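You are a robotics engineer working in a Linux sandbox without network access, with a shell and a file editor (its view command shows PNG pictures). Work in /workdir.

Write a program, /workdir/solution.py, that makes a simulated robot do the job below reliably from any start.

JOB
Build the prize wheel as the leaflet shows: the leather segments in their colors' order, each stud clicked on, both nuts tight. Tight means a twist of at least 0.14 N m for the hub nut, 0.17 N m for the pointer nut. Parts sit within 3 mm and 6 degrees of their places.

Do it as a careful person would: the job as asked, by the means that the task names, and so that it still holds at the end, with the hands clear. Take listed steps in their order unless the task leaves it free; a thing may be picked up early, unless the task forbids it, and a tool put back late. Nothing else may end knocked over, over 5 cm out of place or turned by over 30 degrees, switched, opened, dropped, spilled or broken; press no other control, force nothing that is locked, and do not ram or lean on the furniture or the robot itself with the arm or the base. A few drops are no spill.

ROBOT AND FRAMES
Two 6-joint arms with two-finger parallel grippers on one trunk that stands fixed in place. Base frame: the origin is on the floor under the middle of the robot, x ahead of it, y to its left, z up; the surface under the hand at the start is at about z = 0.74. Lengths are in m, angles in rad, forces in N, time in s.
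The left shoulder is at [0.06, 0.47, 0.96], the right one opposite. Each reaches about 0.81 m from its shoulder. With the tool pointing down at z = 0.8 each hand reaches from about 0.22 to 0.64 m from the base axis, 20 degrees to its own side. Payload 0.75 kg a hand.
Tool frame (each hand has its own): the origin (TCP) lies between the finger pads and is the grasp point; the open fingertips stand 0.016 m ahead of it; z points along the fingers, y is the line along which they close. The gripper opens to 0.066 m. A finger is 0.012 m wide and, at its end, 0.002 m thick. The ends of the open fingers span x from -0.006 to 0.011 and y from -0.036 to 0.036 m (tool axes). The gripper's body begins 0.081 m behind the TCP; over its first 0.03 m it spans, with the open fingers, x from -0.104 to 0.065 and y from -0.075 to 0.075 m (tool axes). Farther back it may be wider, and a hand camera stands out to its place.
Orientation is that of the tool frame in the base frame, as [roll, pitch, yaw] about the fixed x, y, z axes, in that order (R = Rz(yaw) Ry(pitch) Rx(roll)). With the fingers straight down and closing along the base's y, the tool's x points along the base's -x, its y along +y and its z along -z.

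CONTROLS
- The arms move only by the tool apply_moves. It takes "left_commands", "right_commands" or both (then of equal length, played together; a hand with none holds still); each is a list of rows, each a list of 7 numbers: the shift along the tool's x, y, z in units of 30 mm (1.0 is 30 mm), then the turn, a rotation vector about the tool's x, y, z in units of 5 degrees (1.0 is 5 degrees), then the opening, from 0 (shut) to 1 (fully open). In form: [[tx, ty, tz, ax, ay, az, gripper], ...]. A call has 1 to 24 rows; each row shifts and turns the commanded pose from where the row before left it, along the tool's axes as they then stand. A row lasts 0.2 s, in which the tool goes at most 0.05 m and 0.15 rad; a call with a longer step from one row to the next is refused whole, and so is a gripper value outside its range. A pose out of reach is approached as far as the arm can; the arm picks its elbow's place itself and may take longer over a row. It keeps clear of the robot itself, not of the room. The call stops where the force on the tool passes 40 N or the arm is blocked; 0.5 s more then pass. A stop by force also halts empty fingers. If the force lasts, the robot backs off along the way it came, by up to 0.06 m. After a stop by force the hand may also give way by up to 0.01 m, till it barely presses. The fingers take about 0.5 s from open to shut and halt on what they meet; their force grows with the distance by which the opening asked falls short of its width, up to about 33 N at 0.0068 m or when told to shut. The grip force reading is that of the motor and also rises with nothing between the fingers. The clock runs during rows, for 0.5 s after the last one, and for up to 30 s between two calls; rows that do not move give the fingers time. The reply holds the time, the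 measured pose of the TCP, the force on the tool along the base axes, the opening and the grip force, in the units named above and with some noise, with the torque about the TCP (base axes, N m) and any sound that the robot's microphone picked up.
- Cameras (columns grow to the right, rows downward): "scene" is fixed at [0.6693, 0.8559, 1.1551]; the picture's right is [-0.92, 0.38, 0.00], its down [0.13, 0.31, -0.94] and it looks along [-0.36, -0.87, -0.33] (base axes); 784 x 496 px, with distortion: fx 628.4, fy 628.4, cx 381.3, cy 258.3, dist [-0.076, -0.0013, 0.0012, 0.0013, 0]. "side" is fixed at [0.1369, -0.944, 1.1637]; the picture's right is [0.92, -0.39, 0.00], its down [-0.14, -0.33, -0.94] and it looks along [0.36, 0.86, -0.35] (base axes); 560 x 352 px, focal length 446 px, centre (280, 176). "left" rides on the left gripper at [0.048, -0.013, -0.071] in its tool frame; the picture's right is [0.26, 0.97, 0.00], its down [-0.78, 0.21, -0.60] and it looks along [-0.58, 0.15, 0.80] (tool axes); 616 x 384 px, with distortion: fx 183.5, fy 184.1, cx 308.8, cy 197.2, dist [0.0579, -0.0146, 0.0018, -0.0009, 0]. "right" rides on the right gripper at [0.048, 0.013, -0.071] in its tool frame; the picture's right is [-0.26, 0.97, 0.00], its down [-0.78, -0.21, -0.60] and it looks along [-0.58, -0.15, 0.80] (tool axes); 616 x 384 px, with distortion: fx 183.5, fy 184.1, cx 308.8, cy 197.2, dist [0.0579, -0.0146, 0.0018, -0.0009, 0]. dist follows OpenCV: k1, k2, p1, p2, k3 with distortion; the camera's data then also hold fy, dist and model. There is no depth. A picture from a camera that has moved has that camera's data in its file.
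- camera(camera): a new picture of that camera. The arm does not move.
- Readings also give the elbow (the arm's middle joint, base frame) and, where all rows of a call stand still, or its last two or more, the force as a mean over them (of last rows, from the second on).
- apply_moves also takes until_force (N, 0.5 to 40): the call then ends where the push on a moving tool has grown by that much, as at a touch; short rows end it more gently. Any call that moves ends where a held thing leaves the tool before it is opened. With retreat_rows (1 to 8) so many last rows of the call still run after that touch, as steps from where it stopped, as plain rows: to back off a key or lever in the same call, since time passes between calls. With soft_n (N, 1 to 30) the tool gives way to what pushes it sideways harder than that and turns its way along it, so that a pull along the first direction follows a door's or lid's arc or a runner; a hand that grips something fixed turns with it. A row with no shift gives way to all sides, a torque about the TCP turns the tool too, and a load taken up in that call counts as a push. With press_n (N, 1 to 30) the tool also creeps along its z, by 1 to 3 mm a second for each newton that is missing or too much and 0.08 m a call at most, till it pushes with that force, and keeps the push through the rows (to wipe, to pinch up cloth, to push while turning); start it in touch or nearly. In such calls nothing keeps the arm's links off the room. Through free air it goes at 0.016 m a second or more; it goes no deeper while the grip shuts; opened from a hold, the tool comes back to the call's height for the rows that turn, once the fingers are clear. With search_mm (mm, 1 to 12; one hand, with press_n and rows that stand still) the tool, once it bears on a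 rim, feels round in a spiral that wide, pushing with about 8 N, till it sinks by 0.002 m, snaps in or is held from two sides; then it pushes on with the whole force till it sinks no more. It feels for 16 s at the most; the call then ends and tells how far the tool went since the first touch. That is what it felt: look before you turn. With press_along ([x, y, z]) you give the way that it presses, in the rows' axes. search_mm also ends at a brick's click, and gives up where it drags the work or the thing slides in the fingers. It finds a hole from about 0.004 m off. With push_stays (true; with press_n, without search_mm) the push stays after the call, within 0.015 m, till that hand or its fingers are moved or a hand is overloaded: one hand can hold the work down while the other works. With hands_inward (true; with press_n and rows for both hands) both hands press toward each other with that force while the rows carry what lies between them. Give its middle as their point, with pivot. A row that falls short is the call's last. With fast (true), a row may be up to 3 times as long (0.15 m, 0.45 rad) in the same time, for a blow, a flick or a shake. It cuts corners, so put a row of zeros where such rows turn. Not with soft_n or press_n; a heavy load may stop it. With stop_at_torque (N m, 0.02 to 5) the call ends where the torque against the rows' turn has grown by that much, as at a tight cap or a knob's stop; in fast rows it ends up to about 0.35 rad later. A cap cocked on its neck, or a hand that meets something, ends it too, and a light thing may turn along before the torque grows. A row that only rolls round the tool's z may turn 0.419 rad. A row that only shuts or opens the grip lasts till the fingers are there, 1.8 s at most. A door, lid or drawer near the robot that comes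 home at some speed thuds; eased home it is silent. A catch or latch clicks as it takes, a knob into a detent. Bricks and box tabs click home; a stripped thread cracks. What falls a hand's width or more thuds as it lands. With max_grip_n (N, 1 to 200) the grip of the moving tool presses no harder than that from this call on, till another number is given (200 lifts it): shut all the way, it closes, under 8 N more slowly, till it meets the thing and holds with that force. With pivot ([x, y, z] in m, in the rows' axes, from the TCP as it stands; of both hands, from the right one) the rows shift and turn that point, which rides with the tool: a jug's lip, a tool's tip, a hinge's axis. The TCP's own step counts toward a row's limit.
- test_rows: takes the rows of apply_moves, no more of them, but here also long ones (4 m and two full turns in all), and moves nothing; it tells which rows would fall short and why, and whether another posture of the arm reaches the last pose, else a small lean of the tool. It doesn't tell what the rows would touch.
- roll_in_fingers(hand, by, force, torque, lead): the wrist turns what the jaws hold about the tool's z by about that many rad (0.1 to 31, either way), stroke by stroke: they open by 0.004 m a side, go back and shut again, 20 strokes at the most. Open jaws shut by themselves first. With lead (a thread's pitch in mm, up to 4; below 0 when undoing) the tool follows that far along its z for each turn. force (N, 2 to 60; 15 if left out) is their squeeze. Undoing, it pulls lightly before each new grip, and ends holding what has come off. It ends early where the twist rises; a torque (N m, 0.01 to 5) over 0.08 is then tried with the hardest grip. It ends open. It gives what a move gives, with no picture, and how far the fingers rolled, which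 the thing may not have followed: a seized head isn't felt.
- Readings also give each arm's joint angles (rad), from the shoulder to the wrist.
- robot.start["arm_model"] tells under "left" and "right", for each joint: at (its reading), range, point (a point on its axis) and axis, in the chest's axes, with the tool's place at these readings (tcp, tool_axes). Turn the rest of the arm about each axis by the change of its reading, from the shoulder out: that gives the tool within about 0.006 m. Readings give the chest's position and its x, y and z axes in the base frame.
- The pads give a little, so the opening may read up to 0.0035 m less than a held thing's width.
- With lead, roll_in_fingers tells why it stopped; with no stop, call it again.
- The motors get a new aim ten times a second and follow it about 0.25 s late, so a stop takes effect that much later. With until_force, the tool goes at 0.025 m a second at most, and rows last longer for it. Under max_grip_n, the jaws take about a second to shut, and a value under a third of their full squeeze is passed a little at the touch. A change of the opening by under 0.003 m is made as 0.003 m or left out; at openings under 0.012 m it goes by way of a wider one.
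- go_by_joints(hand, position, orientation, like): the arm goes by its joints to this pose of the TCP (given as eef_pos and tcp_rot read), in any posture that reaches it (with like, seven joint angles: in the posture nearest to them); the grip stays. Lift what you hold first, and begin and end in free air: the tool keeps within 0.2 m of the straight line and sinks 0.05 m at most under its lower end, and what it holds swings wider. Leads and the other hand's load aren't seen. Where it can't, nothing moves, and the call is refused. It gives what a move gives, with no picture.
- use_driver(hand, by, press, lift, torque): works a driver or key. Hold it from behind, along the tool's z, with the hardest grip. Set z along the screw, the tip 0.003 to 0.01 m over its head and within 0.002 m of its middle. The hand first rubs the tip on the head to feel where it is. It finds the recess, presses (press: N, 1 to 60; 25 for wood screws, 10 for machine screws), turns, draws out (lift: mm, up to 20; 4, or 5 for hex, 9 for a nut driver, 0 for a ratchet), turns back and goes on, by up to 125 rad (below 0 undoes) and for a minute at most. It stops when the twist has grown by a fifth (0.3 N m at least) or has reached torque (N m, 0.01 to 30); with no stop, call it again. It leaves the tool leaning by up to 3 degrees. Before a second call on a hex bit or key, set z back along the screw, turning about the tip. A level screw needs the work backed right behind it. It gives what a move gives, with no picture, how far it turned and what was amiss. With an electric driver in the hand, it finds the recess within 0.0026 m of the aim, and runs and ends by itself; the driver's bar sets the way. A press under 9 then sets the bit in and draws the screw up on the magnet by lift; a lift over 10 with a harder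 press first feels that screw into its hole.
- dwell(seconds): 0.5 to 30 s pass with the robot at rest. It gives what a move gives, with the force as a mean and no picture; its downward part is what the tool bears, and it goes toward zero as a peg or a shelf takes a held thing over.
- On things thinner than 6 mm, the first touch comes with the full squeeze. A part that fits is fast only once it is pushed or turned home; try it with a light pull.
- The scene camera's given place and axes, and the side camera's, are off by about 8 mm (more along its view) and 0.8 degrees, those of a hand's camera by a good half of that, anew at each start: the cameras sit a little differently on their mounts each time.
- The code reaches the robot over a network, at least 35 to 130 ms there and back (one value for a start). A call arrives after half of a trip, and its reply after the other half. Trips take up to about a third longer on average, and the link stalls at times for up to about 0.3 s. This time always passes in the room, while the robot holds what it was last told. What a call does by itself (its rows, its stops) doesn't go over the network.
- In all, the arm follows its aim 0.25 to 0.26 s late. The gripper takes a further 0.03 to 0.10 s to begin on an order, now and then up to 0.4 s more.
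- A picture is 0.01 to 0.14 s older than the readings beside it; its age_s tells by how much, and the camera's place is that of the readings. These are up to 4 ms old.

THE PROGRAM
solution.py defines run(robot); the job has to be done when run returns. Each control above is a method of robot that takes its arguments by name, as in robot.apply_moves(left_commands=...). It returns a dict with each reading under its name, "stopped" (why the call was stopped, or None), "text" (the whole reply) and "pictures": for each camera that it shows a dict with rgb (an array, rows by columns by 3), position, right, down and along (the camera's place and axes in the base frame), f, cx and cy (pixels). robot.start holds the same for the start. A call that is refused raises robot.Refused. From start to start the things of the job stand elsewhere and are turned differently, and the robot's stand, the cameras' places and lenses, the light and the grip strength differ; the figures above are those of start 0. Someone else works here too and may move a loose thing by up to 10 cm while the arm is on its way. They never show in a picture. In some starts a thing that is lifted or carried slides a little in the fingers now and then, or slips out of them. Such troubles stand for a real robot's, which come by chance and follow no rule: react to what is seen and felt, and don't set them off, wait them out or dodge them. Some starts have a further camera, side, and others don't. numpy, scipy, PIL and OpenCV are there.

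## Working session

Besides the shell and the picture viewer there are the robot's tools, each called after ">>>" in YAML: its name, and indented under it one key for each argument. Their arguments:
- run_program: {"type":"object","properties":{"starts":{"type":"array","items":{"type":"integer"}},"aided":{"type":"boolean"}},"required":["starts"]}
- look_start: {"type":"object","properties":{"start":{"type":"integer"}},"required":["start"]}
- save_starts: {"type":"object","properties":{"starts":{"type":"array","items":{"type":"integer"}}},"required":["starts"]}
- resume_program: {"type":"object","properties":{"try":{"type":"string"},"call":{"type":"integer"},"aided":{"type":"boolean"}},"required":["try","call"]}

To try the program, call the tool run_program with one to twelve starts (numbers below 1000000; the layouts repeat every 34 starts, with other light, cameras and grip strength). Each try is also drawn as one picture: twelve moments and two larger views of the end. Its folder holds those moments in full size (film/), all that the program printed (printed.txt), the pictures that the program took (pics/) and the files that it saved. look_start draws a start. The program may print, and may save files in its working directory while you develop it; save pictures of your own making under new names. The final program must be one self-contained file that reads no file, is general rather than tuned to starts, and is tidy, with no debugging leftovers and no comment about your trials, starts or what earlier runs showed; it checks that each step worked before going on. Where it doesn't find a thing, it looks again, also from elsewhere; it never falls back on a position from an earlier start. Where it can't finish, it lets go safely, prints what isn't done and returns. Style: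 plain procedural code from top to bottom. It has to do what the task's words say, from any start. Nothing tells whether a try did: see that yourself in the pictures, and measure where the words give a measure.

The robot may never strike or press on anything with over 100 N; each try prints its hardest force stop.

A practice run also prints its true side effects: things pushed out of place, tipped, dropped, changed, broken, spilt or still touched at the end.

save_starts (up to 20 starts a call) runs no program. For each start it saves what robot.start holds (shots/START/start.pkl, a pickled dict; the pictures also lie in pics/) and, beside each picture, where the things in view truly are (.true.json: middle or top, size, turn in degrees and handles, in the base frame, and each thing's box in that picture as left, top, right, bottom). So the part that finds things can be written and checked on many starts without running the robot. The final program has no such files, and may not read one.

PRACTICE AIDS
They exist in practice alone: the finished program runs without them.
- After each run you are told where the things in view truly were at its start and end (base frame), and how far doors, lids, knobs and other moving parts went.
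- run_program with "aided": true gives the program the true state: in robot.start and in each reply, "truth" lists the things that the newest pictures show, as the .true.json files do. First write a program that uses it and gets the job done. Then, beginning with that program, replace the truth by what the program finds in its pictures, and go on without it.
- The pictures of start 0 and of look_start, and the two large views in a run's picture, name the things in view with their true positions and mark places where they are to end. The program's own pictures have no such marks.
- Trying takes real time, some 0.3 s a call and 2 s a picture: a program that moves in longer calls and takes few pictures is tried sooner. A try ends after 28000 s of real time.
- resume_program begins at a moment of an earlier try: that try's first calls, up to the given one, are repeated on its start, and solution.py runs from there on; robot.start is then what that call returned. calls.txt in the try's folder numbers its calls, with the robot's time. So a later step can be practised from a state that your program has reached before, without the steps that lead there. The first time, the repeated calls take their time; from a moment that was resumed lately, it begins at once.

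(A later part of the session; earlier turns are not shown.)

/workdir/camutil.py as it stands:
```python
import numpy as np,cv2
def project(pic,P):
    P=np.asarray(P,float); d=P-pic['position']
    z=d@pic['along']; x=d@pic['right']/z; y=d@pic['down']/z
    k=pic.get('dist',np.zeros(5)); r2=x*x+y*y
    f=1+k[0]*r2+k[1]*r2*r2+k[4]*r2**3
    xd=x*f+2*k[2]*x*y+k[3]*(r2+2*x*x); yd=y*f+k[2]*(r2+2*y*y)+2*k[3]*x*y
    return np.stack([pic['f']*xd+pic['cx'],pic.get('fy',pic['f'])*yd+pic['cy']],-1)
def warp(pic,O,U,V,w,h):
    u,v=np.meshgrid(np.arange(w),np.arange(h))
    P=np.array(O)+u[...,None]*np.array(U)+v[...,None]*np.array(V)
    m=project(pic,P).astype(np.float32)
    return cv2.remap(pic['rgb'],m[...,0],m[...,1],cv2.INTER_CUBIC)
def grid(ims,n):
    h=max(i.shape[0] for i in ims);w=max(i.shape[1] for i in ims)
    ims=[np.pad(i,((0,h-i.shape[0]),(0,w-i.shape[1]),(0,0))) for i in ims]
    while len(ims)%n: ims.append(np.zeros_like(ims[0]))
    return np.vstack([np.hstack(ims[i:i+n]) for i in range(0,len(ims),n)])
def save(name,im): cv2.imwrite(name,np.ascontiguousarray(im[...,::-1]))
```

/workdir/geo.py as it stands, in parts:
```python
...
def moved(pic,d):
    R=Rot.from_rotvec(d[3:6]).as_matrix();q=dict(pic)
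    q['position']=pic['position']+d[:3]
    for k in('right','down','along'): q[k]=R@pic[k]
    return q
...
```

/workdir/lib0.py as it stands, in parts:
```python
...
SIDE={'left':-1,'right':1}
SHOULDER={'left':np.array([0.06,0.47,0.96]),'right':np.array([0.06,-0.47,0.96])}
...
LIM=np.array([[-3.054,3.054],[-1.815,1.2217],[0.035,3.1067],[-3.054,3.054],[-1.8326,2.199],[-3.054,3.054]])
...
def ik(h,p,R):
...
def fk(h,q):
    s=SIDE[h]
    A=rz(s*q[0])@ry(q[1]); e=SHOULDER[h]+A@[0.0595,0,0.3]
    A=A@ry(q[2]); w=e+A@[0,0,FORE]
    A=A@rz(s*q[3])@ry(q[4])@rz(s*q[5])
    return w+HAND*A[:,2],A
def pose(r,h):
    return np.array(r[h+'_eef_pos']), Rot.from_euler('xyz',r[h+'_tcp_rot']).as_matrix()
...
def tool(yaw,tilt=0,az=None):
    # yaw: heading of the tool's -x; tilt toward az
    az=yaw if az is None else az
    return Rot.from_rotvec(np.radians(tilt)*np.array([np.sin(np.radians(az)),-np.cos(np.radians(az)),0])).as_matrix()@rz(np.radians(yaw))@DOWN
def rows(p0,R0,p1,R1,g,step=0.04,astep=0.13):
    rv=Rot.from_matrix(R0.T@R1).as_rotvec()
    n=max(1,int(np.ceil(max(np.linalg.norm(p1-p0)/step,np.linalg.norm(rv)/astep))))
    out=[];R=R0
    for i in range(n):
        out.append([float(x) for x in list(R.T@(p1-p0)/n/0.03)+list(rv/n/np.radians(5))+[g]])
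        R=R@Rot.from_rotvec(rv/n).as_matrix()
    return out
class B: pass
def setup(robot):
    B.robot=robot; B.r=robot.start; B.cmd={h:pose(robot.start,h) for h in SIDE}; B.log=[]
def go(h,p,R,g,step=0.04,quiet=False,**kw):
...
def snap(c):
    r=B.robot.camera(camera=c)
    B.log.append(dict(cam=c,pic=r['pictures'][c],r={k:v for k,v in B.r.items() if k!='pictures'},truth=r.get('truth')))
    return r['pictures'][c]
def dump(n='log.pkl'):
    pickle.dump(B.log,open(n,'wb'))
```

>>> run_program:
  starts: [0]
  aided: true

```text
start 0: the program ran to its end; ended at 49 s after 51 calls; force stops 0; side effects: none; picture: runs/006_start0/film.png
truly, at the start (base frame, m): wheel plinth middle [0.478, -0.06, 0.8], turned -90.0 degrees; nylon bush middle [0.402, 0.165, 0.76], turned -90.0 degrees; wheel disc middle [0.559, 0.294, 0.769], turned 171.0 degrees; red leather segment middle [0.574, -0.245, 0.759], turned 0.0 degrees; cream leather segment middle [0.336, -0.45, 0.759], turned 70.0 degrees; blue leather segment middle [0.481, -0.245, 0.759], turned 0.0 degrees; yellow leather segment middle [0.668, -0.36, 0.754], turned 134.0 degrees; black leather segment middle [0.512, -0.352, 0.759], turned 98.0 degrees; green leather segment middle [0.388, -0.245, 0.759], turned 0.0 degrees; hub cover middle [0.475, 0.087, 0.761], turned -57.0 degrees; pointer post middle [0.408, 0.098, 0.782], turned -90.0 degrees; pointer arrow middle [0.599, 0.089, 0.757], turned -118.0 degrees; dome stud middle [0.403, 0.353, 0.759], turned -83.0 degrees; dome stud middle [0.35, 0.279, 0.759], turned -90.0 degrees; dome stud middle [0.318, 0.329, 0.759], turned 81.0 degrees; dome stud middle [0.355, 0.215, 0.759], turned 77.0 degrees
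truly, at the end (base frame, m): wheel plinth middle [0.448, -0.147, 0.8], turned -86.0 degrees; nylon bush middle [0.402, 0.165, 0.76], turned -90.0 degrees; wheel disc middle [0.559, 0.294, 0.769], turned 171.0 degrees; red leather segment middle [0.574, -0.245, 0.759], turned 0.0 degrees; cream leather segment middle [0.336, -0.45, 0.759], turned 70.0 degrees; blue leather segment middle [0.486, -0.27, 0.759], turned -11.0 degrees; yellow leather segment middle [0.668, -0.361, 0.754], turned 134.0 degrees; black leather segment middle [0.512, -0.352, 0.759], turned 98.0 degrees; green leather segment middle [0.384, -0.278, 0.759], turned -26.0 degrees; hub cover middle [0.475, 0.087, 0.761], turned -57.0 degrees; pointer post middle [0.408, 0.098, 0.782], turned -90.0 degrees; pointer arrow middle [0.599, 0.089, 0.757], turned -118.0 degrees; dome stud middle [0.403, 0.353, 0.759], turned -83.0 degrees; dome stud middle [0.35, 0.279, 0.759], turned -90.0 degrees; dome stud middle [0.318, 0.329, 0.759], turned 81.0 degrees; dome stud middle [0.355, 0.215, 0.759], turned 77.0 degrees
ip_width: 0.0099
right_grasp_force: 33.3
right_joint angles: [0.813, 0.958, 0.0, 0.895, 0.009, 1.285, 0.017]
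right_elbow: [0.2519, -0.2671, 1.084]
right joints allow a turn about the tool's z of: [2.967, -2.967]
chest position: [-0.0001, 0.0001, 0.96]
chest axes: [[1.0, 0.0, 0.0], [0.0, 1.0, 0.0], [0.0, 0.0, 1.0]]
right 31.5 err [-1.4 12.9  0.1] [ 1.3 -0.4  0.5] [14.0, 16.8, -0.5] 0.0099 None
right 32.5 err [-4.8 15.3 -0.1] [ 1.3 -0.4  0.9] [12.3, 17.9, -0.9] 0.0099 None
right 33.4 err [-6.  17.3 -0.1] [ 1.4 -0.2  1.1] [11.2, 16.2, 0.7] 0.0097 None
right 34.4 err [-6.8 18.4  0. ] [ 1.2 -0.1  1.3] [10.3, 16.2, 0.9] 0.0097 None
right 35.4 err [-7.3 17.7  0. ] [ 1.1 -0.   1.2] [10.3, 14.5, -0.8] 0.0097 None
right 36.4 err [-7.1 19.  -0.3] [ 1.2 -0.   1.1] [9.0, 14.9, 0.6] 0.0097 None
right 37.6 err [-8.  18.  -0.3] [1.1 0.1 2.1] [3.7, 9.4, -0.2] 0.0097 None
[0.27, -0.05, 0.29]
right 38.8 err [-9.  17.6 -0.1] [1.2 0.4 1.9] [6.5, 11.9, 0.8] 0.0097 None
[0.07, 0.04, 0.22]
right 39.9 err [-9.9 17.8 -0.1] [1.3 0.3 1.9] [6.0, 12.0, 0.2] 0.0099 None
[0.13, 0.14, 0.26]
right 41.0 err [-10.5  14.2  -8.4] [0.7 0.8 1.4] [3.0, 7.8, -7.8] 0.0099 None
right 42.0 err [-10.9   9.2 -15.9] [0.  1.5 1.1] [4.7, 8.9, -13.8] 0.0099 None
right 43.0 err [-11.7   3.5 -23.7] [-0.9  2.3  0.7] [7.9, 7.7, -20.3] 0.0099 None
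time: 44.6
left_eef_pos: [0.3496, 0.3486, 0.9982]
left_tcp_rot: [-3.127, 0.002, 2.798]
left_ft_force: [1.6, -0.5, -1.7]
left_mean force: [1.94, -1.03, -0.26]
left_wrist_torque: [0.04, -0.01, 0.04]
left_grip_width: 0.066
left_grasp_force: 0.0
left_joint angles: [0.389, -0.127, 0.0, 1.923, 0.014, 1.342, 0.04]
left_elbow: [0.0799, 0.4619, 1.265]
right_eef_pos: [0.4145, -0.1472, 0.8002]
right_tcp_rot: [-3.124, -0.042, -3.13]
right_ft_force: [6.6, 7.3, -19.3]
right_mean force: [6.47, 8.13, -19.47]
right_wrist_torque: [0.55, 0.01, 0.04]
right_grip_width: 0.0099
right_grasp_force: 32.9
right_joint angles: [0.733, 0.67, 0.0, 1.456, 0.017, 1.059, 0.71]
right_elbow: [0.2329, -0.3141, 1.1579]
chest position: [0.0001, -0.0, 0.96]
chest axes: [[1.0, 0.0, -0.0002], [0.0, 1.0, 0.0001], [0.0002, -0.0001, 1.0]]
{'name': 'wheel plinth', 'centre': [0.446, -0.149, 0.8], 'size': [0.19, 0.245, 0.096], 'yaw': -86.0, 'tilt': 0, 'foot_top_z': [0.752, 0.848]}
right 46.0 err [-8.7  4.4  0. ] [-0.3  1.6  0.6] [-2.4, -0.3, 8.1] 0.0099 None
right 47.2 err [-2.4  3.9  0. ] [0.1 0.4 0.6] [-4.4, -3.5, 2.5] 0.0656 None
right 48.6 err [ -4.5   1.6 -11.7] [-0.6  1.5  0.5] [-1.5, -0.6, -5.9] 0.0656 None
```

```bash
cd /workdir; cat > exp.py <<'E'
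def run(robot):
    setup(robot); rs=np.random.RandomState(1); D=[]
    go('left',[0.35,0.35,1.0],tool(-20),1,quiet=True)
    print(robot.test_rows(right_commands=[[0,0,0,0,0,0,1]]))
    h='right'
    for p,R in (([0.42,-0.22,0.93],tool(35)),([0.44,-0.08,0.93],tool(100)),([0.3,-0.4,0.9],tool(0)),([0.55,-0.05,0.93],tool(40,35))):
        go(h,p,R,1,quiet=True)
        q0=ik(h,p,R)
        for k in range(45):
            if k%3==0: dq=rs.choice([-1,1],6)*rs.uniform(0.5,1,6)*0.012
            else: dq=dq*rs.uniform(0.2,1,6)
            q=ik(h,*B.cmd[h]); dq=np.where(abs(q+dq-q0)>0.05,-dq,dq)
            r=go(h,*fk(h,q+dq),1,quiet=True)
            D.append((h,B.cmd[h],{a:b for a,b in r.items() if a!='pictures'}))
        for k in range(3):
            r=robot.dwell(seconds=1)
            D.append((h,B.cmd[h],{a:b for a,b in r.items() if a!='pictures'}))
    pickle.dump(D,open('log.pkl','wb'))
E
cat lib0.py exp.py > solution.py
```

```text
(no output)
```

>>> run_program:
  starts: [0,26]

```text
start 0: the program ran to its end; ended at 177 s after 198 calls; force stops 0; side effects: none; picture: runs/007_start0/film.png
truly, at the start (base frame, m): wheel plinth middle [0.478, -0.06, 0.8], turned -90.0 degrees; nylon bush middle [0.402, 0.165, 0.76], turned -90.0 degrees; wheel disc middle [0.559, 0.294, 0.769], turned 171.0 degrees; red leather segment middle [0.574, -0.245, 0.759], turned 0.0 degrees; cream leather segment middle [0.336, -0.45, 0.759], turned 70.0 degrees; blue leather segment middle [0.481, -0.245, 0.759], turned 0.0 degrees; yellow leather segment middle [0.668, -0.36, 0.754], turned 134.0 degrees; black leather segment middle [0.512, -0.352, 0.759], turned 98.0 degrees; green leather segment middle [0.388, -0.245, 0.759], turned 0.0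 degrees; hub cover middle [0.475, 0.087, 0.761], turned -57.0 degrees; pointer post middle [0.408, 0.098, 0.782], turned -90.0 degrees; pointer arrow middle [0.599, 0.089, 0.757], turned -118.0 degrees; dome stud middle [0.403, 0.353, 0.759], turned -83.0 degrees; dome stud middle [0.35, 0.279, 0.759], turned -90.0 degrees; dome stud middle [0.318, 0.329, 0.759], turned 81.0 degrees; dome stud middle [0.355, 0.215, 0.759], turned 77.0 degrees
truly, at the end (base frame, m): wheel plinth middle [0.478, -0.06, 0.8], turned -90.0 degrees; nylon bush middle [0.402, 0.165, 0.76], turned -90.0 degrees; wheel disc middle [0.559, 0.294, 0.769], turned 171.0 degrees; red leather segment middle [0.574, -0.245, 0.759], turned 0.0 degrees; cream leather segment middle [0.336, -0.45, 0.759], turned 70.0 degrees; blue leather segment middle [0.481, -0.245, 0.759], turned 0.0 degrees; yellow leather segment middle [0.668, -0.36, 0.754], turned 134.0 degrees; black leather segment middle [0.512, -0.352, 0.759], turned 98.0 degrees; green leather segment middle [0.388, -0.245, 0.759], turned 0.0 degrees; hub cover middle [0.475, 0.087, 0.761], turned -57.0 degrees; pointer post middle [0.408, 0.098, 0.782], turned -90.0 degrees; pointer arrow middle [0.599, 0.089, 0.757], turned -118.0 degrees; dome stud middle [0.403, 0.353, 0.759], turned -83.0 degrees; dome stud middle [0.35, 0.279, 0.759], turned -90.0 degrees; dome stud middle [0.318, 0.329, 0.759], turned 81.0 degrees; dome stud middle [0.355, 0.215, 0.759], turned 77.0 degrees
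{'stopped': None, 'text': 'every row is in reach', 'every row is in reach': '', 'pictures': {}}

start 26: the program ran to its end; ended at 180 s after 198 calls; force stops 0; side effects: none; picture: runs/007_start26/film.png
truly, at the start (base frame, m): wheel plinth middle [0.478, -0.16, 0.8], turned -90.0 degrees; nylon bush middle [0.402, 0.065, 0.76], turned -90.0 degrees; wheel disc middle [0.562, 0.2, 0.769], turned -97.0 degrees; red leather segment middle [0.554, -0.327, 0.759], turned 179.0 degrees; cream leather segment middle [0.36, -0.472, 0.759], turned -122.0 degrees; blue leather segment middle [0.481, -0.345, 0.759], turned 0.0 degrees; yellow leather segment middle [0.651, -0.481, 0.758], turned 41.0 degrees; black leather segment middle [0.481, -0.47, 0.759], turned 0.0 degrees; green leather segment middle [0.373, -0.348, 0.759], turned 117.0 degrees; hub cover middle [0.48, -0.002, 0.761], turned -90.0 degrees; pointer post middle [0.397, -0.022, 0.782], turned 78.0 degrees; pointer arrow middle [0.565, -0.018, 0.757], turned -113.0 degrees; dome stud middle [0.395, 0.302, 0.747], turned -3.0 degrees; dome stud middle [0.305, 0.13, 0.747], turned 90.0 degrees; dome stud middle [0.328, 0.255, 0.759], turned 119.0 degrees; dome stud middle [0.356, 0.195, 0.759], turned 167.0 degrees
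truly, at the end (base frame, m): wheel plinth middle [0.478, -0.16, 0.8], turned -90.0 degrees; nylon bush middle [0.402, 0.065, 0.76], turned -90.0 degrees; wheel disc middle [0.562, 0.2, 0.769], turned -97.0 degrees; red leather segment middle [0.554, -0.327, 0.759], turned 179.0 degrees; cream leather segment middle [0.36, -0.472, 0.759], turned -122.0 degrees; blue leather segment middle [0.481, -0.345, 0.759], turned 0.0 degrees; yellow leather segment middle [0.651, -0.481, 0.758], turned 41.0 degrees; black leather segment middle [0.481, -0.47, 0.759], turned 0.0 degrees; green leather segment middle [0.373, -0.348, 0.759], turned 117.0 degrees; hub cover middle [0.48, -0.002, 0.761], turned -90.0 degrees; pointer post middle [0.397, -0.022, 0.782], turned 78.0 degrees; pointer arrow middle [0.565, -0.018, 0.757], turned -113.0 degrees; dome stud middle [0.395, 0.302, 0.747], turned -3.0 degrees; dome stud middle [0.305, 0.13, 0.747], turned 90.0 degrees; dome stud middle [0.328, 0.255, 0.759], turned 119.0 degrees; dome stud middle [0.356, 0.195, 0.759], turned 167.0 degrees
{'stopped': None, 'text': 'every row is in reach', 'every row is in reach': '', 'pictures': {}}
```

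```bash
ls -la --time-style=full-iso /workdir/runs/*/log.pkl | tail -3
```

```text
-rw-r--r-- 1 agent agent  8797201 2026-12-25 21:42:13.977909756 +0000 /workdir/runs/006_start0/log.pkl
-rw-r--r-- 1 agent agent   378274 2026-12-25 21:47:22.861895884 +0000 /workdir/runs/007_start0/log.pkl
-rw-r--r-- 1 agent agent   378170 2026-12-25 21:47:23.297895865 +0000 /workdir/runs/007_start26/log.pkl
```

```bash
cd /workdir; cat > an1.py <<'E'
from lib0 import *
import sys
from camutil import grid
ims=[]
for run in ('007_start0','007_start26'):
    D=pickle.load(open(f'runs/{run}/log.pkl','rb'))
    qc=np.array([ik(h,*c) for h,c,r in D]);qm=np.array([np.delete(r[h+'_joint angles'],2) for h,c,r in D])
    qp=np.array([ik(h,*pose(r,h)) for h,c,r in D])
    print('pose-ik vs joints',np.std(qp-qm,0)*1e3,np.mean(qp-qm,0)*1e3)
    for j in range(6):
        im=np.full((260,300,3),255,np.uint8)
        for b,col in enumerate([(255,0,0),(0,150,0),(0,0,255),(0,0,0)]):
            s=slice(b*48,b*48+48);x=qc[s,j]-qc[s,j].mean();y=qm[s,j]-qc[s,j]
            if b==0 or b==3:
              pts=np.c_[np.arange(48)*6+5,130-y*5000].astype(np.int32);cv2.polylines(im,[pts],False,col)
            if b==0:
              pts=np.c_[np.arange(48)*6+5,130-x*2500].astype(np.int32);cv2.polylines(im,[pts],False,(180,180,180))
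        cv2.line(im,(0,130),(300,130),(200,200,200));ims.append(im)
    if run=='007_start0':
        for k in list(range(0,16))+[44,45,46,47]: print(np.round((qc[k]-qc[k-1])*1e3,1),np.round((qm[k]-qm[k-1])*1e3,1),np.round((qm[k]-qc[k])*1e3,1),D[k][2]['right_ft_force'])
cv2.imwrite('v/a.png',grid(ims,6)[...,::-1])
E
python3 an1.py
```

```text
pose-ik vs joints [0.7249 0.8757 1.3144 1.1656 1.1426 1.143 ] [-0.0096 -0.1132  0.3197  0.06   -1.0181  0.6523]
[ -54.8 -323.4  449.3   50.1  524.1   -1.5] [ -61. -351.  454.   49.  518.  -10.] [-7.8 -2.4  7.  16.1  0.5 -7.5] [-9.0, -5.8, -1.9]
[ 4.9  3.7 -4.9 -2.6  7.3  1.9] [ 6.  0. -2. -9.  7.  1.] [-6.7 -6.1  9.9  9.7  0.2 -8.4] [-8.6, -6.7, -1.1]
[ 3.6  2.  -3.2 -0.8  2.6  1.6] [ 1.  4. -3. -2.  2.  2.] [-9.4 -4.1 10.1  8.5 -0.4 -7.9] [-8.1, -6.2, -1.5]
[11.3 11.4  6.5  6.2 -7.  11.3] [11.  8. -2.  9. -7.  9.] [ -9.6  -7.4   1.5  11.3  -0.4 -10.2] [-1.6, -3.1, 2.4]
[ 3.1  6.1  6.3  3.9 -5.3  5.1] [ 5.  7.  0.  3. -5.  1.] [ -7.8  -6.5  -4.7  10.4  -0.1 -14.3] [1.9, 0.2, 3.3]
[ 2.4  5.3  1.4  3.1 -5.2  4.1] [ 4.  6.  2.  0. -5.  6.] [ -6.1  -5.8  -4.1   7.2   0.1 -12.4] [2.5, 0.0, 3.8]
[  8.7 -11.5   7.8   7.7  -6.8   6.1] [7. 0. 2. 9. 0. 3.] [ -7.8   5.6  -9.9   8.5   6.9 -15.5] [5.2, 2.0, 2.0]
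[ 6.5 -4.2  3.2  4.6 -1.6  4. ] [  7.   0.  12.   4. -11.   7.] [ -7.3   9.8  -1.1   7.9  -2.5 -12.5] [7.9, 5.1, -1.0]
[-2.  -2.8  2.4  1.3 -0.9  3. ] [0. 0. 0. 5. 0. 4.] [ -5.2  12.7  -3.5  11.6  -1.6 -11.6] [7.0, 3.3, -1.2]
[-10.   -9.1 -11.7   9.5  11.4  -6.8] [ 0. -2.  0.  7. 14.  0.] [ 4.8 19.8  8.2  9.1  1.  -4.7] [-1.2, -0.3, -5.3]
[-3.1 -7.7 -6.   3.2 10.8 -3.3] [ -2.  -7. -11.   2.  16.   0.] [ 5.9 20.5  3.2  8.   6.2 -1.5] [-0.6, 0.5, -5.4]
[-2.5 -6.  -5.5  2.2  8.6 -1.6] [ -4. -12.  -3.   1.   0.   0.] [ 4.4 14.5  5.7  6.8 -2.4  0.1] [3.2, 4.0, -3.2]
[-11.8 -10.   -9.7   6.7 -11.7  -8.7] [-14.  -4. -11.  11.  -2. -13.] [ 2.2 20.4  4.4 11.1  7.3 -4.2] [1.8, 3.2, -3.3]
[-7.8 -5.3 -3.8  6.2 -7.7 -1.8] [-5. -5. -3.  3. -9. -3.] [ 5.  20.7  5.2  7.9  6.  -5.4] [-0.9, 1.3, -4.8]
[-5.4 -2.4 -2.4  5.6 -3.7 -1.6] [-7. -4. -2.  6. -5.  0.] [ 3.4 19.1  5.6  8.3  4.8 -3.8] [-2.7, 1.2, -5.0]
[-10.1 -12.   -7.   -6.8  11.6 -10.2] [ -9. -14.  -2.  -6.   5.  -7.] [ 4.5 17.1 10.6  9.1 -1.8 -0.6] [0.9, 0.6, -5.0]
[ 1.9 -3.6  3.8 -2.1 -1.2  2.4] [ 2. -4.  1.  0.  0.  4.] [-9.  18.4 -9.2 12.4  4.8 -9. ] [9.4, 6.2, 0.2]
[0. 0. 0. 0. 0. 0.] [0. 0. 0. 0. 0. 0.] [-9.  18.4 -9.2 12.4  4.8 -9. ] [9.9, 5.4, 0.5]
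[0. 0. 0. 0. 0. 0.] [ 0.  0.  2. -1.  0.  0.] [-9.  18.4 -7.2 11.4  4.8 -9. ] [9.5, 5.1, -0.4]
[0. 0. 0. 0. 0. 0.] [ 2. -1.  0.  0.  0.  0.] [-7.  17.4 -7.2 11.4  4.8 -9. ] [8.7, 4.8, -0.2]
pose-ik vs joints [0.7511 0.8502 1.1392 1.1777 1.2129 1.176 ] [ 0.0415  0.0116  0.2127  0.1381 -1.0087  0.8483]
```

View /workdir/v/a.png

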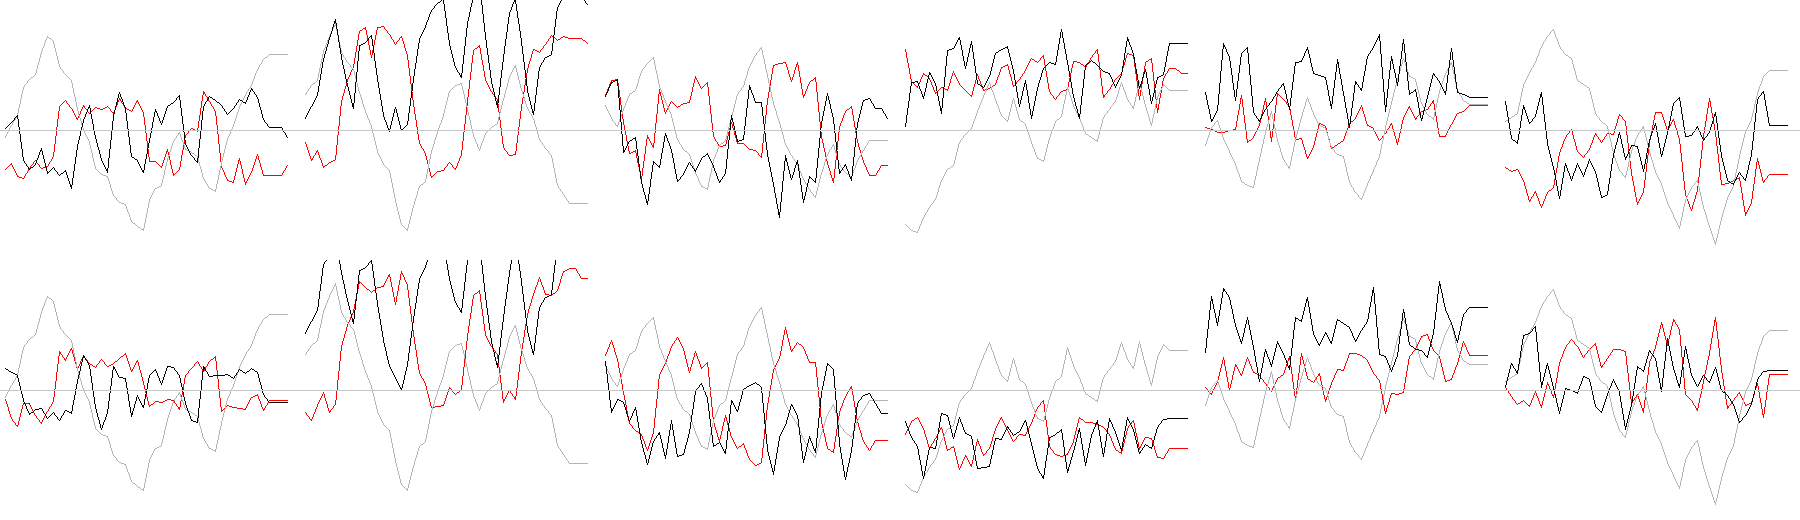

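```bash
cd /workdir; python3 - <<'E'
from lib0 import *
D=pickle.load(open(f'runs/007_start0/log.pkl','rb'))
qc=np.array([ik(h,*c) for h,c,r in D]);qm=np.array([np.delete(r[h+'_joint angles'],2) for h,c,r in D])
qp=np.array([ik(h,*pose(r,h)) for h,c,r in D])
for k in list(range(0,24))+[44,45,46,47]: print(np.round((qc[k]-qc[k-1])*1e3,1),np.round((qp[k]-qp[k-1])*1e3,1),np.round((qp[k]-qc[k])*1e3,1),np.round((qp[k]-qm[k])*1e3,1),round(D[k][2]['time']-D[k-1][2]['time'],2))
for k in [44,45,46,47,92,93,94,95]: print(D[k][2]['right_eef_pos'],D[k][2]['right_tcp_rot'],D[k][2]['right_joint angles'],D[k][2]['right_elbow'],D[k][2]['chest position'])
E
```

```text
[ -54.8 -323.4  449.3   50.1  524.1   -1.5] [ -61.5 -352.1  453.7   50.9  517.7  -11.1] [-6.7 -2.7  7.2 16.2 -0.9 -6.8] [ 1.1 -0.3  0.3  0.  -1.4  0.7] -171.9
[ 4.9  3.7 -4.9 -2.6  7.3  1.9] [ 3.7  0.3  0.  -8.7  6.7 -0.6] [-7.9 -6.1 12.2 10.1 -1.5 -9.3] [-1.2 -0.   2.3  0.4 -1.6 -0.9] 0.8
[ 3.6  2.  -3.2 -0.8  2.6  1.6] [ 3.3  2.  -2.8 -2.   0.8  3.9] [-8.3 -6.1 12.5  8.9 -3.3 -6.9] [ 1.1 -2.   2.5  0.3 -2.9  1. ] 0.7
[11.3 11.4  6.5  6.2 -7.  11.3] [10.4 10.  -3.5  8.8 -4.6  7.7] [ -9.1  -7.4   2.5  11.4  -0.9 -10.5] [ 0.5  0.   0.9  0.2 -0.4 -0.3] 0.8
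[ 3.1  6.1  6.3  3.9 -5.3  5.1] [ 3.6  6.7  0.8  4.3 -5.6  2.2] [ -8.7  -6.8  -3.   11.9  -1.2 -13.4] [-0.9 -0.2  1.8  1.5 -1.1  0.9] 0.8
[ 2.4  5.3  1.4  3.1 -5.2  4.1] [ 4.5  5.2 -0.   0.1 -5.2  4.4] [ -6.5  -6.9  -4.3   8.9  -1.2 -13.1] [-0.4 -1.  -0.2  1.6 -1.3 -0.7] 0.8
[  8.7 -11.5   7.8   7.7  -6.8   6.1] [ 6.  -0.1  3.8  7.6 -0.9  3.6] [ -9.2   4.5  -8.3   8.8   4.7 -15.6] [-1.4 -1.1  1.5  0.2 -2.2 -0.1] 0.8
[ 6.5 -4.2  3.2  4.6 -1.6  4. ] [ 7.7  0.8 10.6  3.6 -9.6  8.3] [ -8.    9.5  -0.9   7.7  -3.3 -11.3] [-0.8 -0.4  0.2 -0.2 -0.9  1.2] 0.8
[-2.  -2.8  2.4  1.3 -0.9  3. ] [ 0.5 -0.6  0.3  4.4  0.   4.1] [ -5.4  11.7  -3.   10.8  -2.4 -10.3] [-0.2 -1.   0.5 -0.8 -0.8  1.3] 0.8
[-10.   -9.1 -11.7   9.5  11.4  -6.8] [-0.4 -1.7  0.3  7.8 13.2 -0.5] [ 4.2 19.1  8.9  9.1 -0.7 -3.9] [-0.6 -0.7  0.8  0.  -1.7  0.8] 0.7
[-3.1 -7.7 -6.   3.2 10.8 -3.3] [-2.9 -6.6 -9.5  1.9 16.1 -0.9] [ 4.4 20.2  5.4  7.8  4.6 -1.6] [-1.5 -0.2  2.2 -0.1 -1.6 -0.1] 0.8
[-2.5 -6.  -5.5  2.2  8.6 -1.6] [ -2.3 -11.   -6.4   2.5   2.3   0.1] [ 4.6 15.2  4.5  8.1 -1.7  0.1] [ 0.2  0.7 -1.2  1.4  0.7 -0. ] 1.0
[-11.8 -10.   -9.7   6.7 -11.7  -8.7] [-13.7  -5.6  -9.5   9.7  -2.8 -11.7] [ 2.7 19.5  4.8 11.1  7.3 -2.9] [ 0.5 -0.9  0.4  0.  -0.1  1.3] 0.9
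[-7.8 -5.3 -3.8  6.2 -7.7 -1.8] [-5.9 -4.2 -2.9  3.8 -9.  -1.5] [ 4.6 20.6  5.7  8.7  6.  -2.7] [-0.4 -0.   0.4  0.8 -0.1  2.8] 0.8
[-5.4 -2.4 -2.4  5.6 -3.7 -1.6] [-5.9 -3.9 -3.2  2.8 -5.  -0. ] [ 4.1 19.1  4.9  5.9  4.7 -1. ] [ 0.7  0.  -0.7 -2.4 -0.1  2.8] 0.7
[-10.1 -12.   -7.   -6.8  11.6 -10.2] [ -9.2 -12.4  -1.9  -3.2   4.9 -10. ] [ 5.1 18.8 10.   9.5 -2.  -0.9] [ 0.5  1.7 -0.7  0.4 -0.2 -0.2] 0.8
[-2.6 -9.6 -5.6 -6.4  8.9 -3. ] [ -4.6 -10.6  -6.   -3.2   7.9  -5.2] [ 3.1 17.8  9.6 12.7 -3.  -3. ] [-1.1 -1.   1.4  0.2 -1.2 -0.4] 0.8
[-0.6 -2.1 -1.3 -2.5  7.9 -1.9] [ 0.6 -4.7 -0.5 -2.2  3.2  1.4] [ 4.2 15.2 10.4 13.1 -7.7  0.3] [-0.5  0.3  0.9  0.  -2.   0.9] 0.8
[ -7.7   9.5  11.8   9.4  -6.1 -10.8] [ -8.5  -1.    2.2   5.7  -3.6 -12.4] [ 3.3  4.6  0.7  9.4 -5.2 -1.3] [ 0.  -0.7  2.   0.7 -1.6 -0.5] 0.8
[-3.   8.   6.  -8.3 -4.9 -7. ] [-0.6  0.9  2.1 -7.2  0.1 -1.4] [ 5.7 -2.5 -3.2 10.6 -0.2  4.2] [-0.6  0.2  0.2  0.6 -1.6  1.1] 0.8
[-0.9  2.   1.8 -2.  -1.4 -2.7] [-2.8 -0.4  3.4  0.2 -2.8 -3. ] [ 3.8 -4.9 -1.6 12.7 -1.7  3.9] [-0.4 -0.2  1.5  0.7 -2.4  2.1] 0.8
[-6.4 11.8  9.4 -7.2 -7.5 10.5] [ -6.2   8.4  12.9  -5.1 -10.3  -0. ] [ 4.1 -8.3  1.9 14.9 -4.5 -6.6] [ 0.4  1.2  0.4  0.7 -0.7  2.1] 0.8
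[-2.3  7.9  9.2 -6.3 -2.9  6.2] [-1.2  8.2  4.3 -7.3 -2.5 -1. ] [  5.2  -8.   -2.9  13.9  -4.  -13.8] [-0.8  0.3 -0.2  0.4 -1.2  1.1] 0.7
[-1.6  6.8  3.  -1.4 -0.8  3.7] [-2.8  7.4  3.7 -0.1 -0.2  4.2] [  3.9  -7.4  -2.3  15.2  -3.5 -13.3] [ 0.4  0.7  0.4  0.3 -1.4 -0.7] 0.8
[ 1.9 -3.6  3.8 -2.1 -1.2  2.4] [ 2.  -2.2  1.1 -2.2 -0.2  4.6] [-8.8 19.4 -8.9 10.8  3.7 -7.9] [ 0.2  1.   0.3 -1.6 -1.2  1.1] 0.7
[0. 0. 0. 0. 0. 0.] [ 0.2 -0.9  1.4  0.  -0.4 -1.8] [-8.6 18.5 -7.5 10.9  3.3 -9.7] [ 0.4  0.1  1.7 -1.5 -1.5 -0.8] 1.6
[0. 0. 0. 0. 0. 0.] [ 0.3  0.  -0.4  0.   1.4  0.3] [-8.4 18.6 -7.9 10.9  4.7 -9.4] [ 0.7  0.2 -0.7 -0.5 -0.2 -0.4] 1.6
[0. 0. 0. 0. 0. 0.] [ 0.4 -1.3  1.7 -0.  -0.4  0.3] [-8.  17.2 -6.2 10.9  4.3 -9.1] [-1.  -0.2  0.9 -0.5 -0.5 -0.1] 1.6
[0.4078, -0.1978, 0.9464] [3.086, 0.017, -2.536] [0.639, 0.312, 0.0, 1.532, 0.059, 1.279, 0.016] [0.1799, -0.381, 1.2271] [-0.0001, 0.0001, 0.96]
[0.4075, -0.1979, 0.9464] [3.086, 0.017, -2.534] [0.639, 0.312, 0.0, 1.532, 0.059, 1.279, 0.016] [0.179, -0.381, 1.2271] [-0.0001, 0.0001, 0.96]
[0.4073, -0.1979, 0.9465] [3.086, 0.016, -2.534] [0.639, 0.312, 0.0, 1.534, 0.058, 1.279, 0.016] [0.179, -0.381, 1.2271] [-0.0001, 0.0001, 0.96]
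[0.4069, -0.198, 0.9466] [3.086, 0.016, -2.534] [0.641, 0.311, 0.0, 1.534, 0.058, 1.279, 0.016] [0.179, -0.381, 1.2271] [-0.0001, 0.0001, 0.96]
[0.4446, -0.1009, 0.898] [3.065, -0.03, -1.457] [0.756, 0.768, 0.0, 0.929, 0.023, 1.525, -0.929] [0.2431, -0.2979, 1.1349] [-0.0001, 0.0001, 0.96]
[0.4443, -0.101, 0.8982] [3.063, -0.03, -1.457] [0.756, 0.766, 0.0, 0.929, 0.023, 1.527, -0.929] [0.2431, -0.2979, 1.1349] [-0.0001, 0.0001, 0.96]
[0.4443, -0.101, 0.8983] [3.063, -0.03, -1.457] [0.757, 0.766, 0.0, 0.929, 0.023, 1.527, -0.929] [0.242, -0.2981, 1.1351] [-0.0001, 0.0001, 0.96]
[0.4442, -0.1009, 0.8985] [3.063, -0.03, -1.457] [0.757, 0.766, 0.0, 0.929, 0.023, 1.527, -0.929] [0.242, -0.2981, 1.1351] [-0.0001, 0.0001, 0.96]
```

```bash
cd /workdir; python3 - <<'E'
from geo import *
L=pickle.load(open('runs/006_start0/log.pkl','rb'))
ims=[]
for l in L[:6]:
    print(l['r']['right_grip_width'],l['r']['right_grasp_force'])
for l in (L[0],L[2],L[4],L[5]):
    im=(255*(l['pic']['rgb']/255.)**0.55).astype(np.uint8)
    im=cv2.resize(im,None,fx=1.5,fy=1.5,interpolation=cv2.INTER_CUBIC)
    for x in range(0,616,50): cv2.line(im,(int(x*1.5),0),(int(x*1.5),8),(255,0,0));cv2.putText(im,str(x),(int(x*1.5),20),0,0.4,(255,0,0))
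    for y in range(0,384,50): cv2.line(im,(0,int(y*1.5)),(8,int(y*1.5)),(255,0,0));cv2.putText(im,str(y),(10,int(y*1.5)),0,0.4,(255,0,0))
    ims.append(im)
save('v/a.png',grid(ims,2))
E
```

```text
0.066 0.1
0.053 0.1
0.0399 0.2
0.026 0.0
0.0129 0.1
0.0 25.4
```

View /workdir/v/a.png

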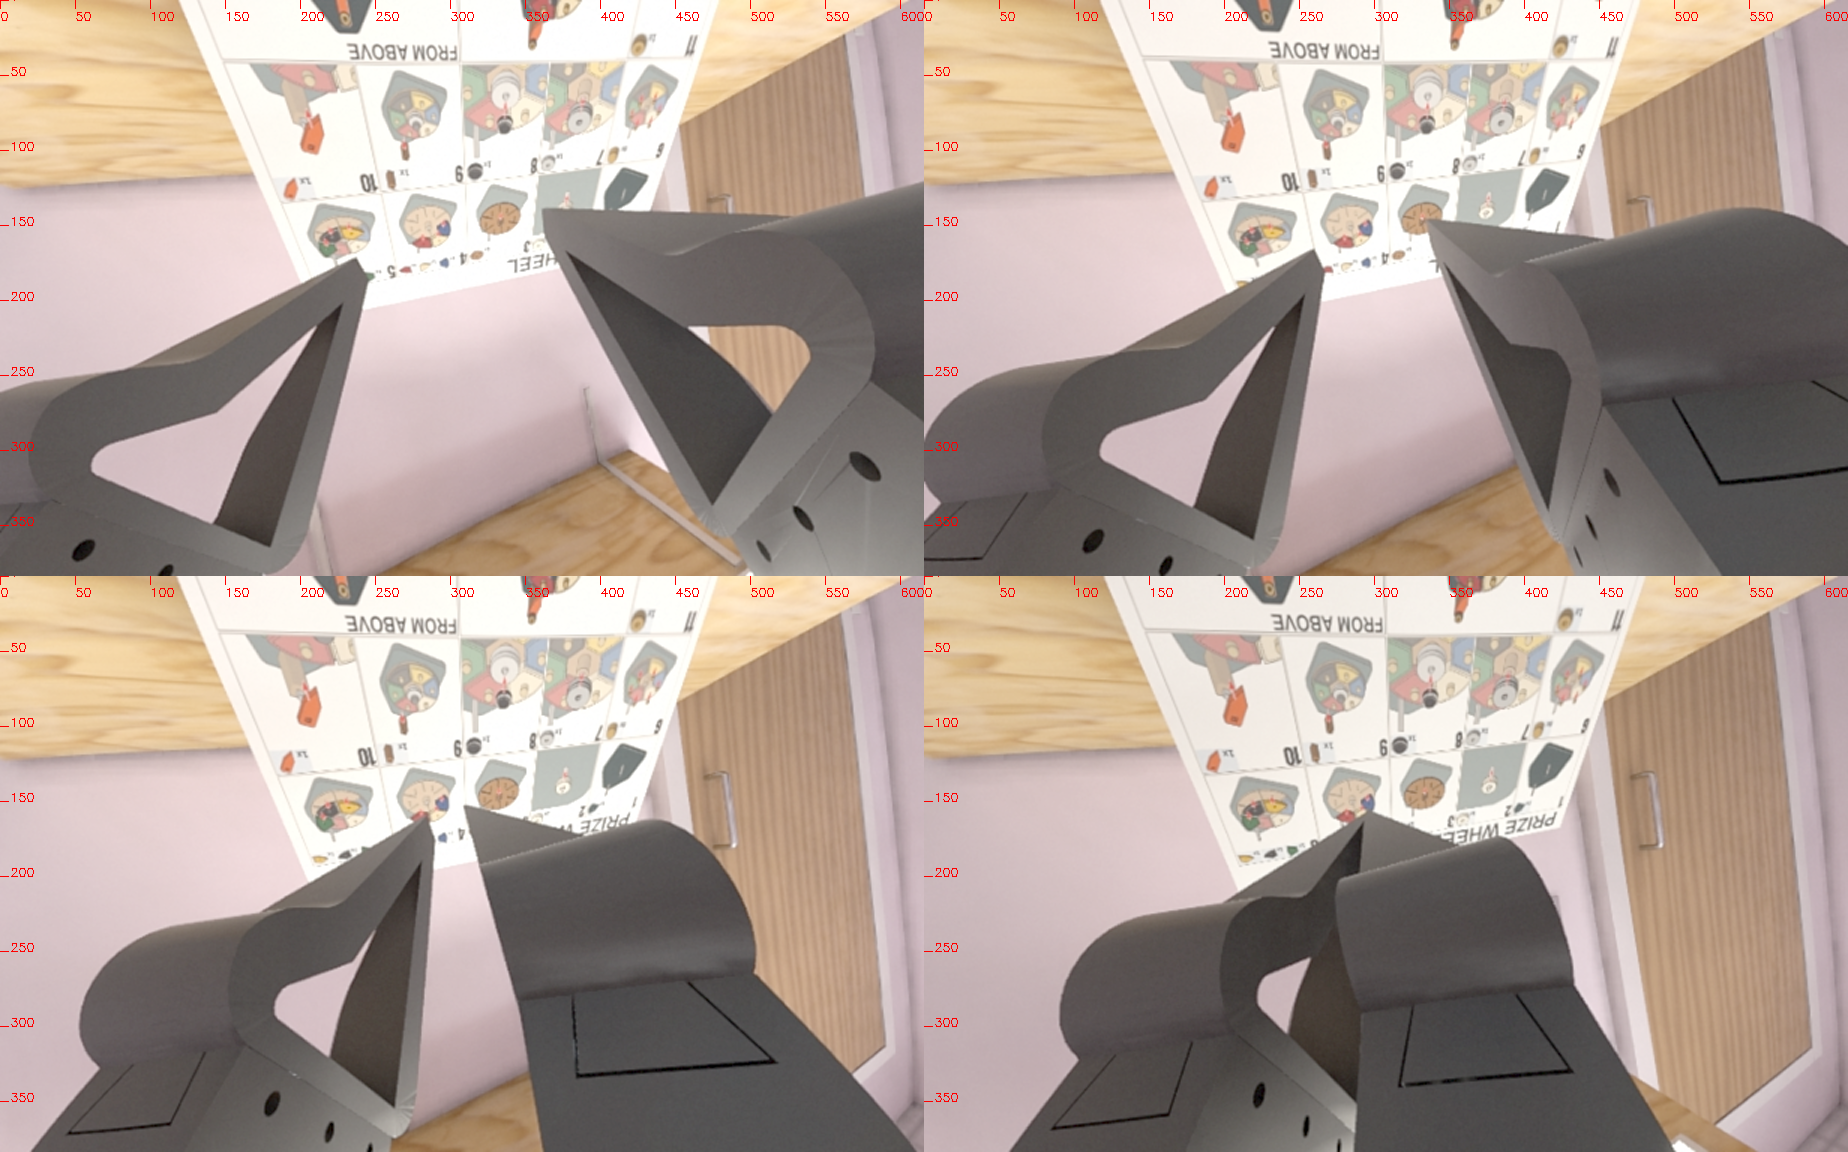

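```bash
cd /workdir; cat > fing.py <<'E'
from ba import *
import lib0
def toolpic(pic,h):
    s=1 if h=='right' else -1
    r=np.array([-0.2558*s,0.9667,0]);a=np.array([-0.5762,-0.1525*s,0.803]);r/=np.linalg.norm(r);a-=r*(a@r);a/=np.linalg.norm(a)
    return {**pic,'position':np.array([0.0479,0.0127*s,-0.071]),'right':r,'along':a,'down':np.cross(a,r)}
def ray(pic,uv):
    K=np.array([[pic['f'],0,pic['cx']],[0,pic.get('fy',pic['f']),pic['cy']],[0,0,1]])
    n=cv2.undistortPointsIter(np.array(uv,float).reshape(-1,1,2),K,pic.get('dist',np.zeros(5)),None,None,(3,30,1e-9))[:,0]
    return n[:,:1]*pic['right']+n[:,1:]*pic['down']+pic['along']
if __name__=='__main__':
    L=pickle.load(open('runs/006_start0/log.pkl','rb'))
    p=toolpic(L[0]['pic'],'right')
    pts=[(0,1,(362,139)),(0,1,(363,158)),(0,-1,(238,172)),(0,-1,(245,185)),(2,1,(337,147)),(2,-1,(261,167)),(2,-1,(266,179)),(4,1,(310,153)),(4,-1,(286,160))]
    def f(d):
        return np.concatenate([project(moved(p,d[:6]),[d[6] if k in(0,2,4,5,7,8) else -0.006,s*L[i]['r']['right_grip_width']/2,0.016])-uv for k,(i,s,uv) in enumerate(pts)]+[d[3:6]/0.01])
    o=least_squares(f,np.r_[np.zeros(6),0.006]);print(o.x,o.fun.round(1))
    q=moved(p,o.x[:6])
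    for y,uvs in ((33,[(378,167),(410,160),(445,170),(480,161),(520,155),(555,166),(575,200),(583,235),(578,258),(487,357),(468,345),(492,378)]),(-33,[(140,240),(100,244),(60,252),(30,280),(20,310),(28,335),(185,383),(200,365)])):
        r=ray(q,uvs);print(np.round((q['position']+r*((y/1e3-q['position'][1])/r[:,1:2]))*1e3,1)[:,[0,2]].tolist())
    ims=[]
    for i in (0,2,4,5):
        q=moved(toolpic(L[i]['pic'],'right'),o.x[:6]);w=L[i]['r']['right_grip_width']/2
        print(w)
E
python3 fing.py
```

```text
[-0.0085  0.0027 -0.0008 -0.0048  0.0005 -0.0007  0.0027] [ 0.6  1.2  1.  -1.3 -0.1 -0.5  0.4 -0.1 -1.3  0.1 -0.2 -1.1  1.2  0.8 -0.7  0.8 -0.8 -0.1 -0.5  0.  -0.1]
[[0.7, -8.0], [15.9, -33.2], [19.8, -45.1], [24.3, -50.8], [26.9, -54.8], [27.2, -57.8], [25.5, -60.1], [23.3, -61.7], [21.2, -62.3], [-5.0, -62.3], [-9.7, -59.5], [-7.7, -64.2]]
[[15.2, -40.6], [20.4, -45.9], [23.8, -50.2], [23.3, -55.1], [21.1, -58.5], [17.8, -60.6], [-18.6, -59.8], [-21.9, -55.7]]
0.033
0.01995
0.00645
0.0
```

```bash
cd /workdir; python3 - <<'E'
from fing import *
L=pickle.load(open('runs/006_start0/log.pkl','rb'))
p=toolpic(L[0]['pic'],'right')
F={'V1':[(0,1,(362,139)),(0,-1,(238,172)),(2,1,(337,147)),(2,-1,(261,167)),(4,1,(310,153)),(4,-1,(286,160))],
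'V2':[(0,1,(363,158)),(0,-1,(245,185)),(2,-1,(266,179))],
'H1':[(0,1,(378,167)),(2,1,(347,175)),(0,-1,(228,202)),(2,-1,(254,195)),(4,-1,(280,191))],
'H2':[(0,1,(475,335)),(2,1,(416,340)),(0,-1,(181,364)),(2,-1,(220,359)),(4,-1,(262,354))],
'S1':[(0,1,(577,311)),(2,1,(459,321)),(0,-1,(56,367)),(2,-1,(113,361)),(4,-1,(181,351))],
'S2':[(0,1,(535,345)),(2,1,(445,352)),(2,-1,(161,377)),(4,-1,(219,371))],
'K':[(0,-1,(145,275)),(2,-1,(187,268)),(4,-1,(237,257))],
'Bi':[(0,1,(580,255)),(2,1,(453,270)),(4,1,(346,281)),(5,1,(289,290)),(2,-1,(88,323)),(4,-1,(163,309)),(5,-1,(203,294))],
'Bo':[(4,1,(503,265)),(5,1,(433,273)),(4,-1,(68,327)),(5,-1,(103,322))],
'Ti':[(2,1,(385,177)),(4,1,(320,191)),(5,1,(276,204))],
'To':[(2,1,(553,139)),(4,1,(437,162)),(5,1,(385,174))]}
def f(d):
    X=d[6:].reshape(-1,3);out=[d[3:6]/0.01,(X[0,2]-0.016)*1e4*np.ones(1),(X[1,[0,2]]-[-0.006,0.016])*1e4]
    for x,(k,v) in zip(X,F.items()):
        for i,s,uv in v: out.append(project(moved(p,d[:6]),[x[0],s*(L[i]['r']['right_grip_width']/2+x[1]),x[2]])-uv)
    return np.concatenate(out)
o=least_squares(f,np.r_[np.zeros(6),np.tile([0,0.001,-0.02],len(F))],loss='soft_l1');print(o.x[:6],np.abs(o.fun).max(),o.fun.std())
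for k,x in zip(F,o.x[6:].reshape(-1,3)): print(k,np.round(x*1e3,1))
E
```

```text
[-0.0074  0.0028 -0.0029 -0.0067  0.0003 -0.0046] 10.261913415192453 2.1242368962247187
V1 [ 2.9  0.6 16. ]
V2 [-6.   0.6 16. ]
H1 [-2.6  2.3 -3.3]
H2 [-22.3   7.7 -56.5]
S1 [  7.7   8.1 -63.2]
S2 [ -3.9   7.8 -63.4]
K [  5.7   5.9 -44.6]
Bi [ 15.8   7.3 -60.5]
Bo [ 15.3  25.5 -60.4]
Ti [ 21.4   4.5 -46.1]
To [ 24.6  23.3 -50.1]
```

```bash
cd /workdir; cat > exp.py <<'E'
def reach(h,p,R):
    q=ik(h,p,R)
    return q is not None and np.linalg.norm(np.array(p)-HAND*R[:,2]-SHOULDER[h])<0.58 and (q>LIM[:,0]+0.05).all() and (q<LIM[:,1]-0.05).all() and abs(q[3])<1.4
def goq(h,p,R,g):
    q0=ik(h,*B.cmd[h]);q1=ik(h,p,R)
    n=int(np.ceil(max(np.abs(q1-q0).max()/0.5,1)))
    rr=[];a=B.cmd[h]
    for i in range(1,n+1):
        b=fk(h,q0+(q1-q0)*i/n);rr+=rows(*a,*b,g,0.045,0.14);a=b
    for i in range(0,len(rr),24): B.r=B.robot.apply_moves(**{h+'_commands':rr[i:i+24]})
    B.cmd[h]=a
    if B.r['stopped'] or np.linalg.norm(pose(B.r,h)[0]-p)>0.03: print('BAD',h,p,B.r['stopped'])
def run(robot):
    setup(robot); T={t['name']:np.array(t['centre']) for t in robot.start['truth']}
    rs=np.random.RandomState(int(T['wheel disc'][1]*1000))
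    park={h:(np.array([0.3,-0.45*SIDE[h],1.0]),tool(0)) for h in SIDE}
    for h in SIDE: goq(h,*park[h],1)
    for h in SIDE:
        s=SIDE[h]
        for x,y,t in ((0.33,0.5,0),(0.33,0.17,0),(0.48,0.14,3),(0.48,0.45,0),(0.60,0.45,5),(0.59,0.2,14)):
            y=y*-s+(-0.08 if h=='left' else -0.02)
            while not reach(h,[x,y,0.94],tool(15*s,t,np.degrees(np.arctan2(y+0.47*s,x-0.06)))): t+=3
            goq(h,np.array([x,y,0.94]),tool(15*s,t,np.degrees(np.arctan2(y+0.47*s,x-0.06))),1); snap(h); B.log[-1]['kind']='survey'
        n=0
        while n<9:
            c=T['wheel disc'] if h=='left' and n%3 else T['wheel plinth']+[-0.03,0,0] if n%2==0 else T['blue leather segment'] if h=='right' else T['nylon bush']
            p=c+np.r_[rs.uniform(-0.04,0.04,2),0];p[2]=rs.uniform(0.9,0.97)
            az=np.degrees(np.arctan2(p[1]+0.47*s,p[0]-0.06));t=rs.choice([0,0,0,15,30,45])
            R=tool(az+(rs.uniform(-120,120) if t==0 else rs.uniform(-20,20)),t,az)
            p[:2]-=R[:2,2]*0.08
            if not reach(h,p,R):
                if rs.rand()<0.01: n+=1
                continue
            goq(h,p,R,1); snap(h); B.log[-1]['kind']='cal'; n+=1
        goq(h,*park[h],1)
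    dump()
E
cat lib0.py exp.py > solution.py
```

```text
(no output)
```

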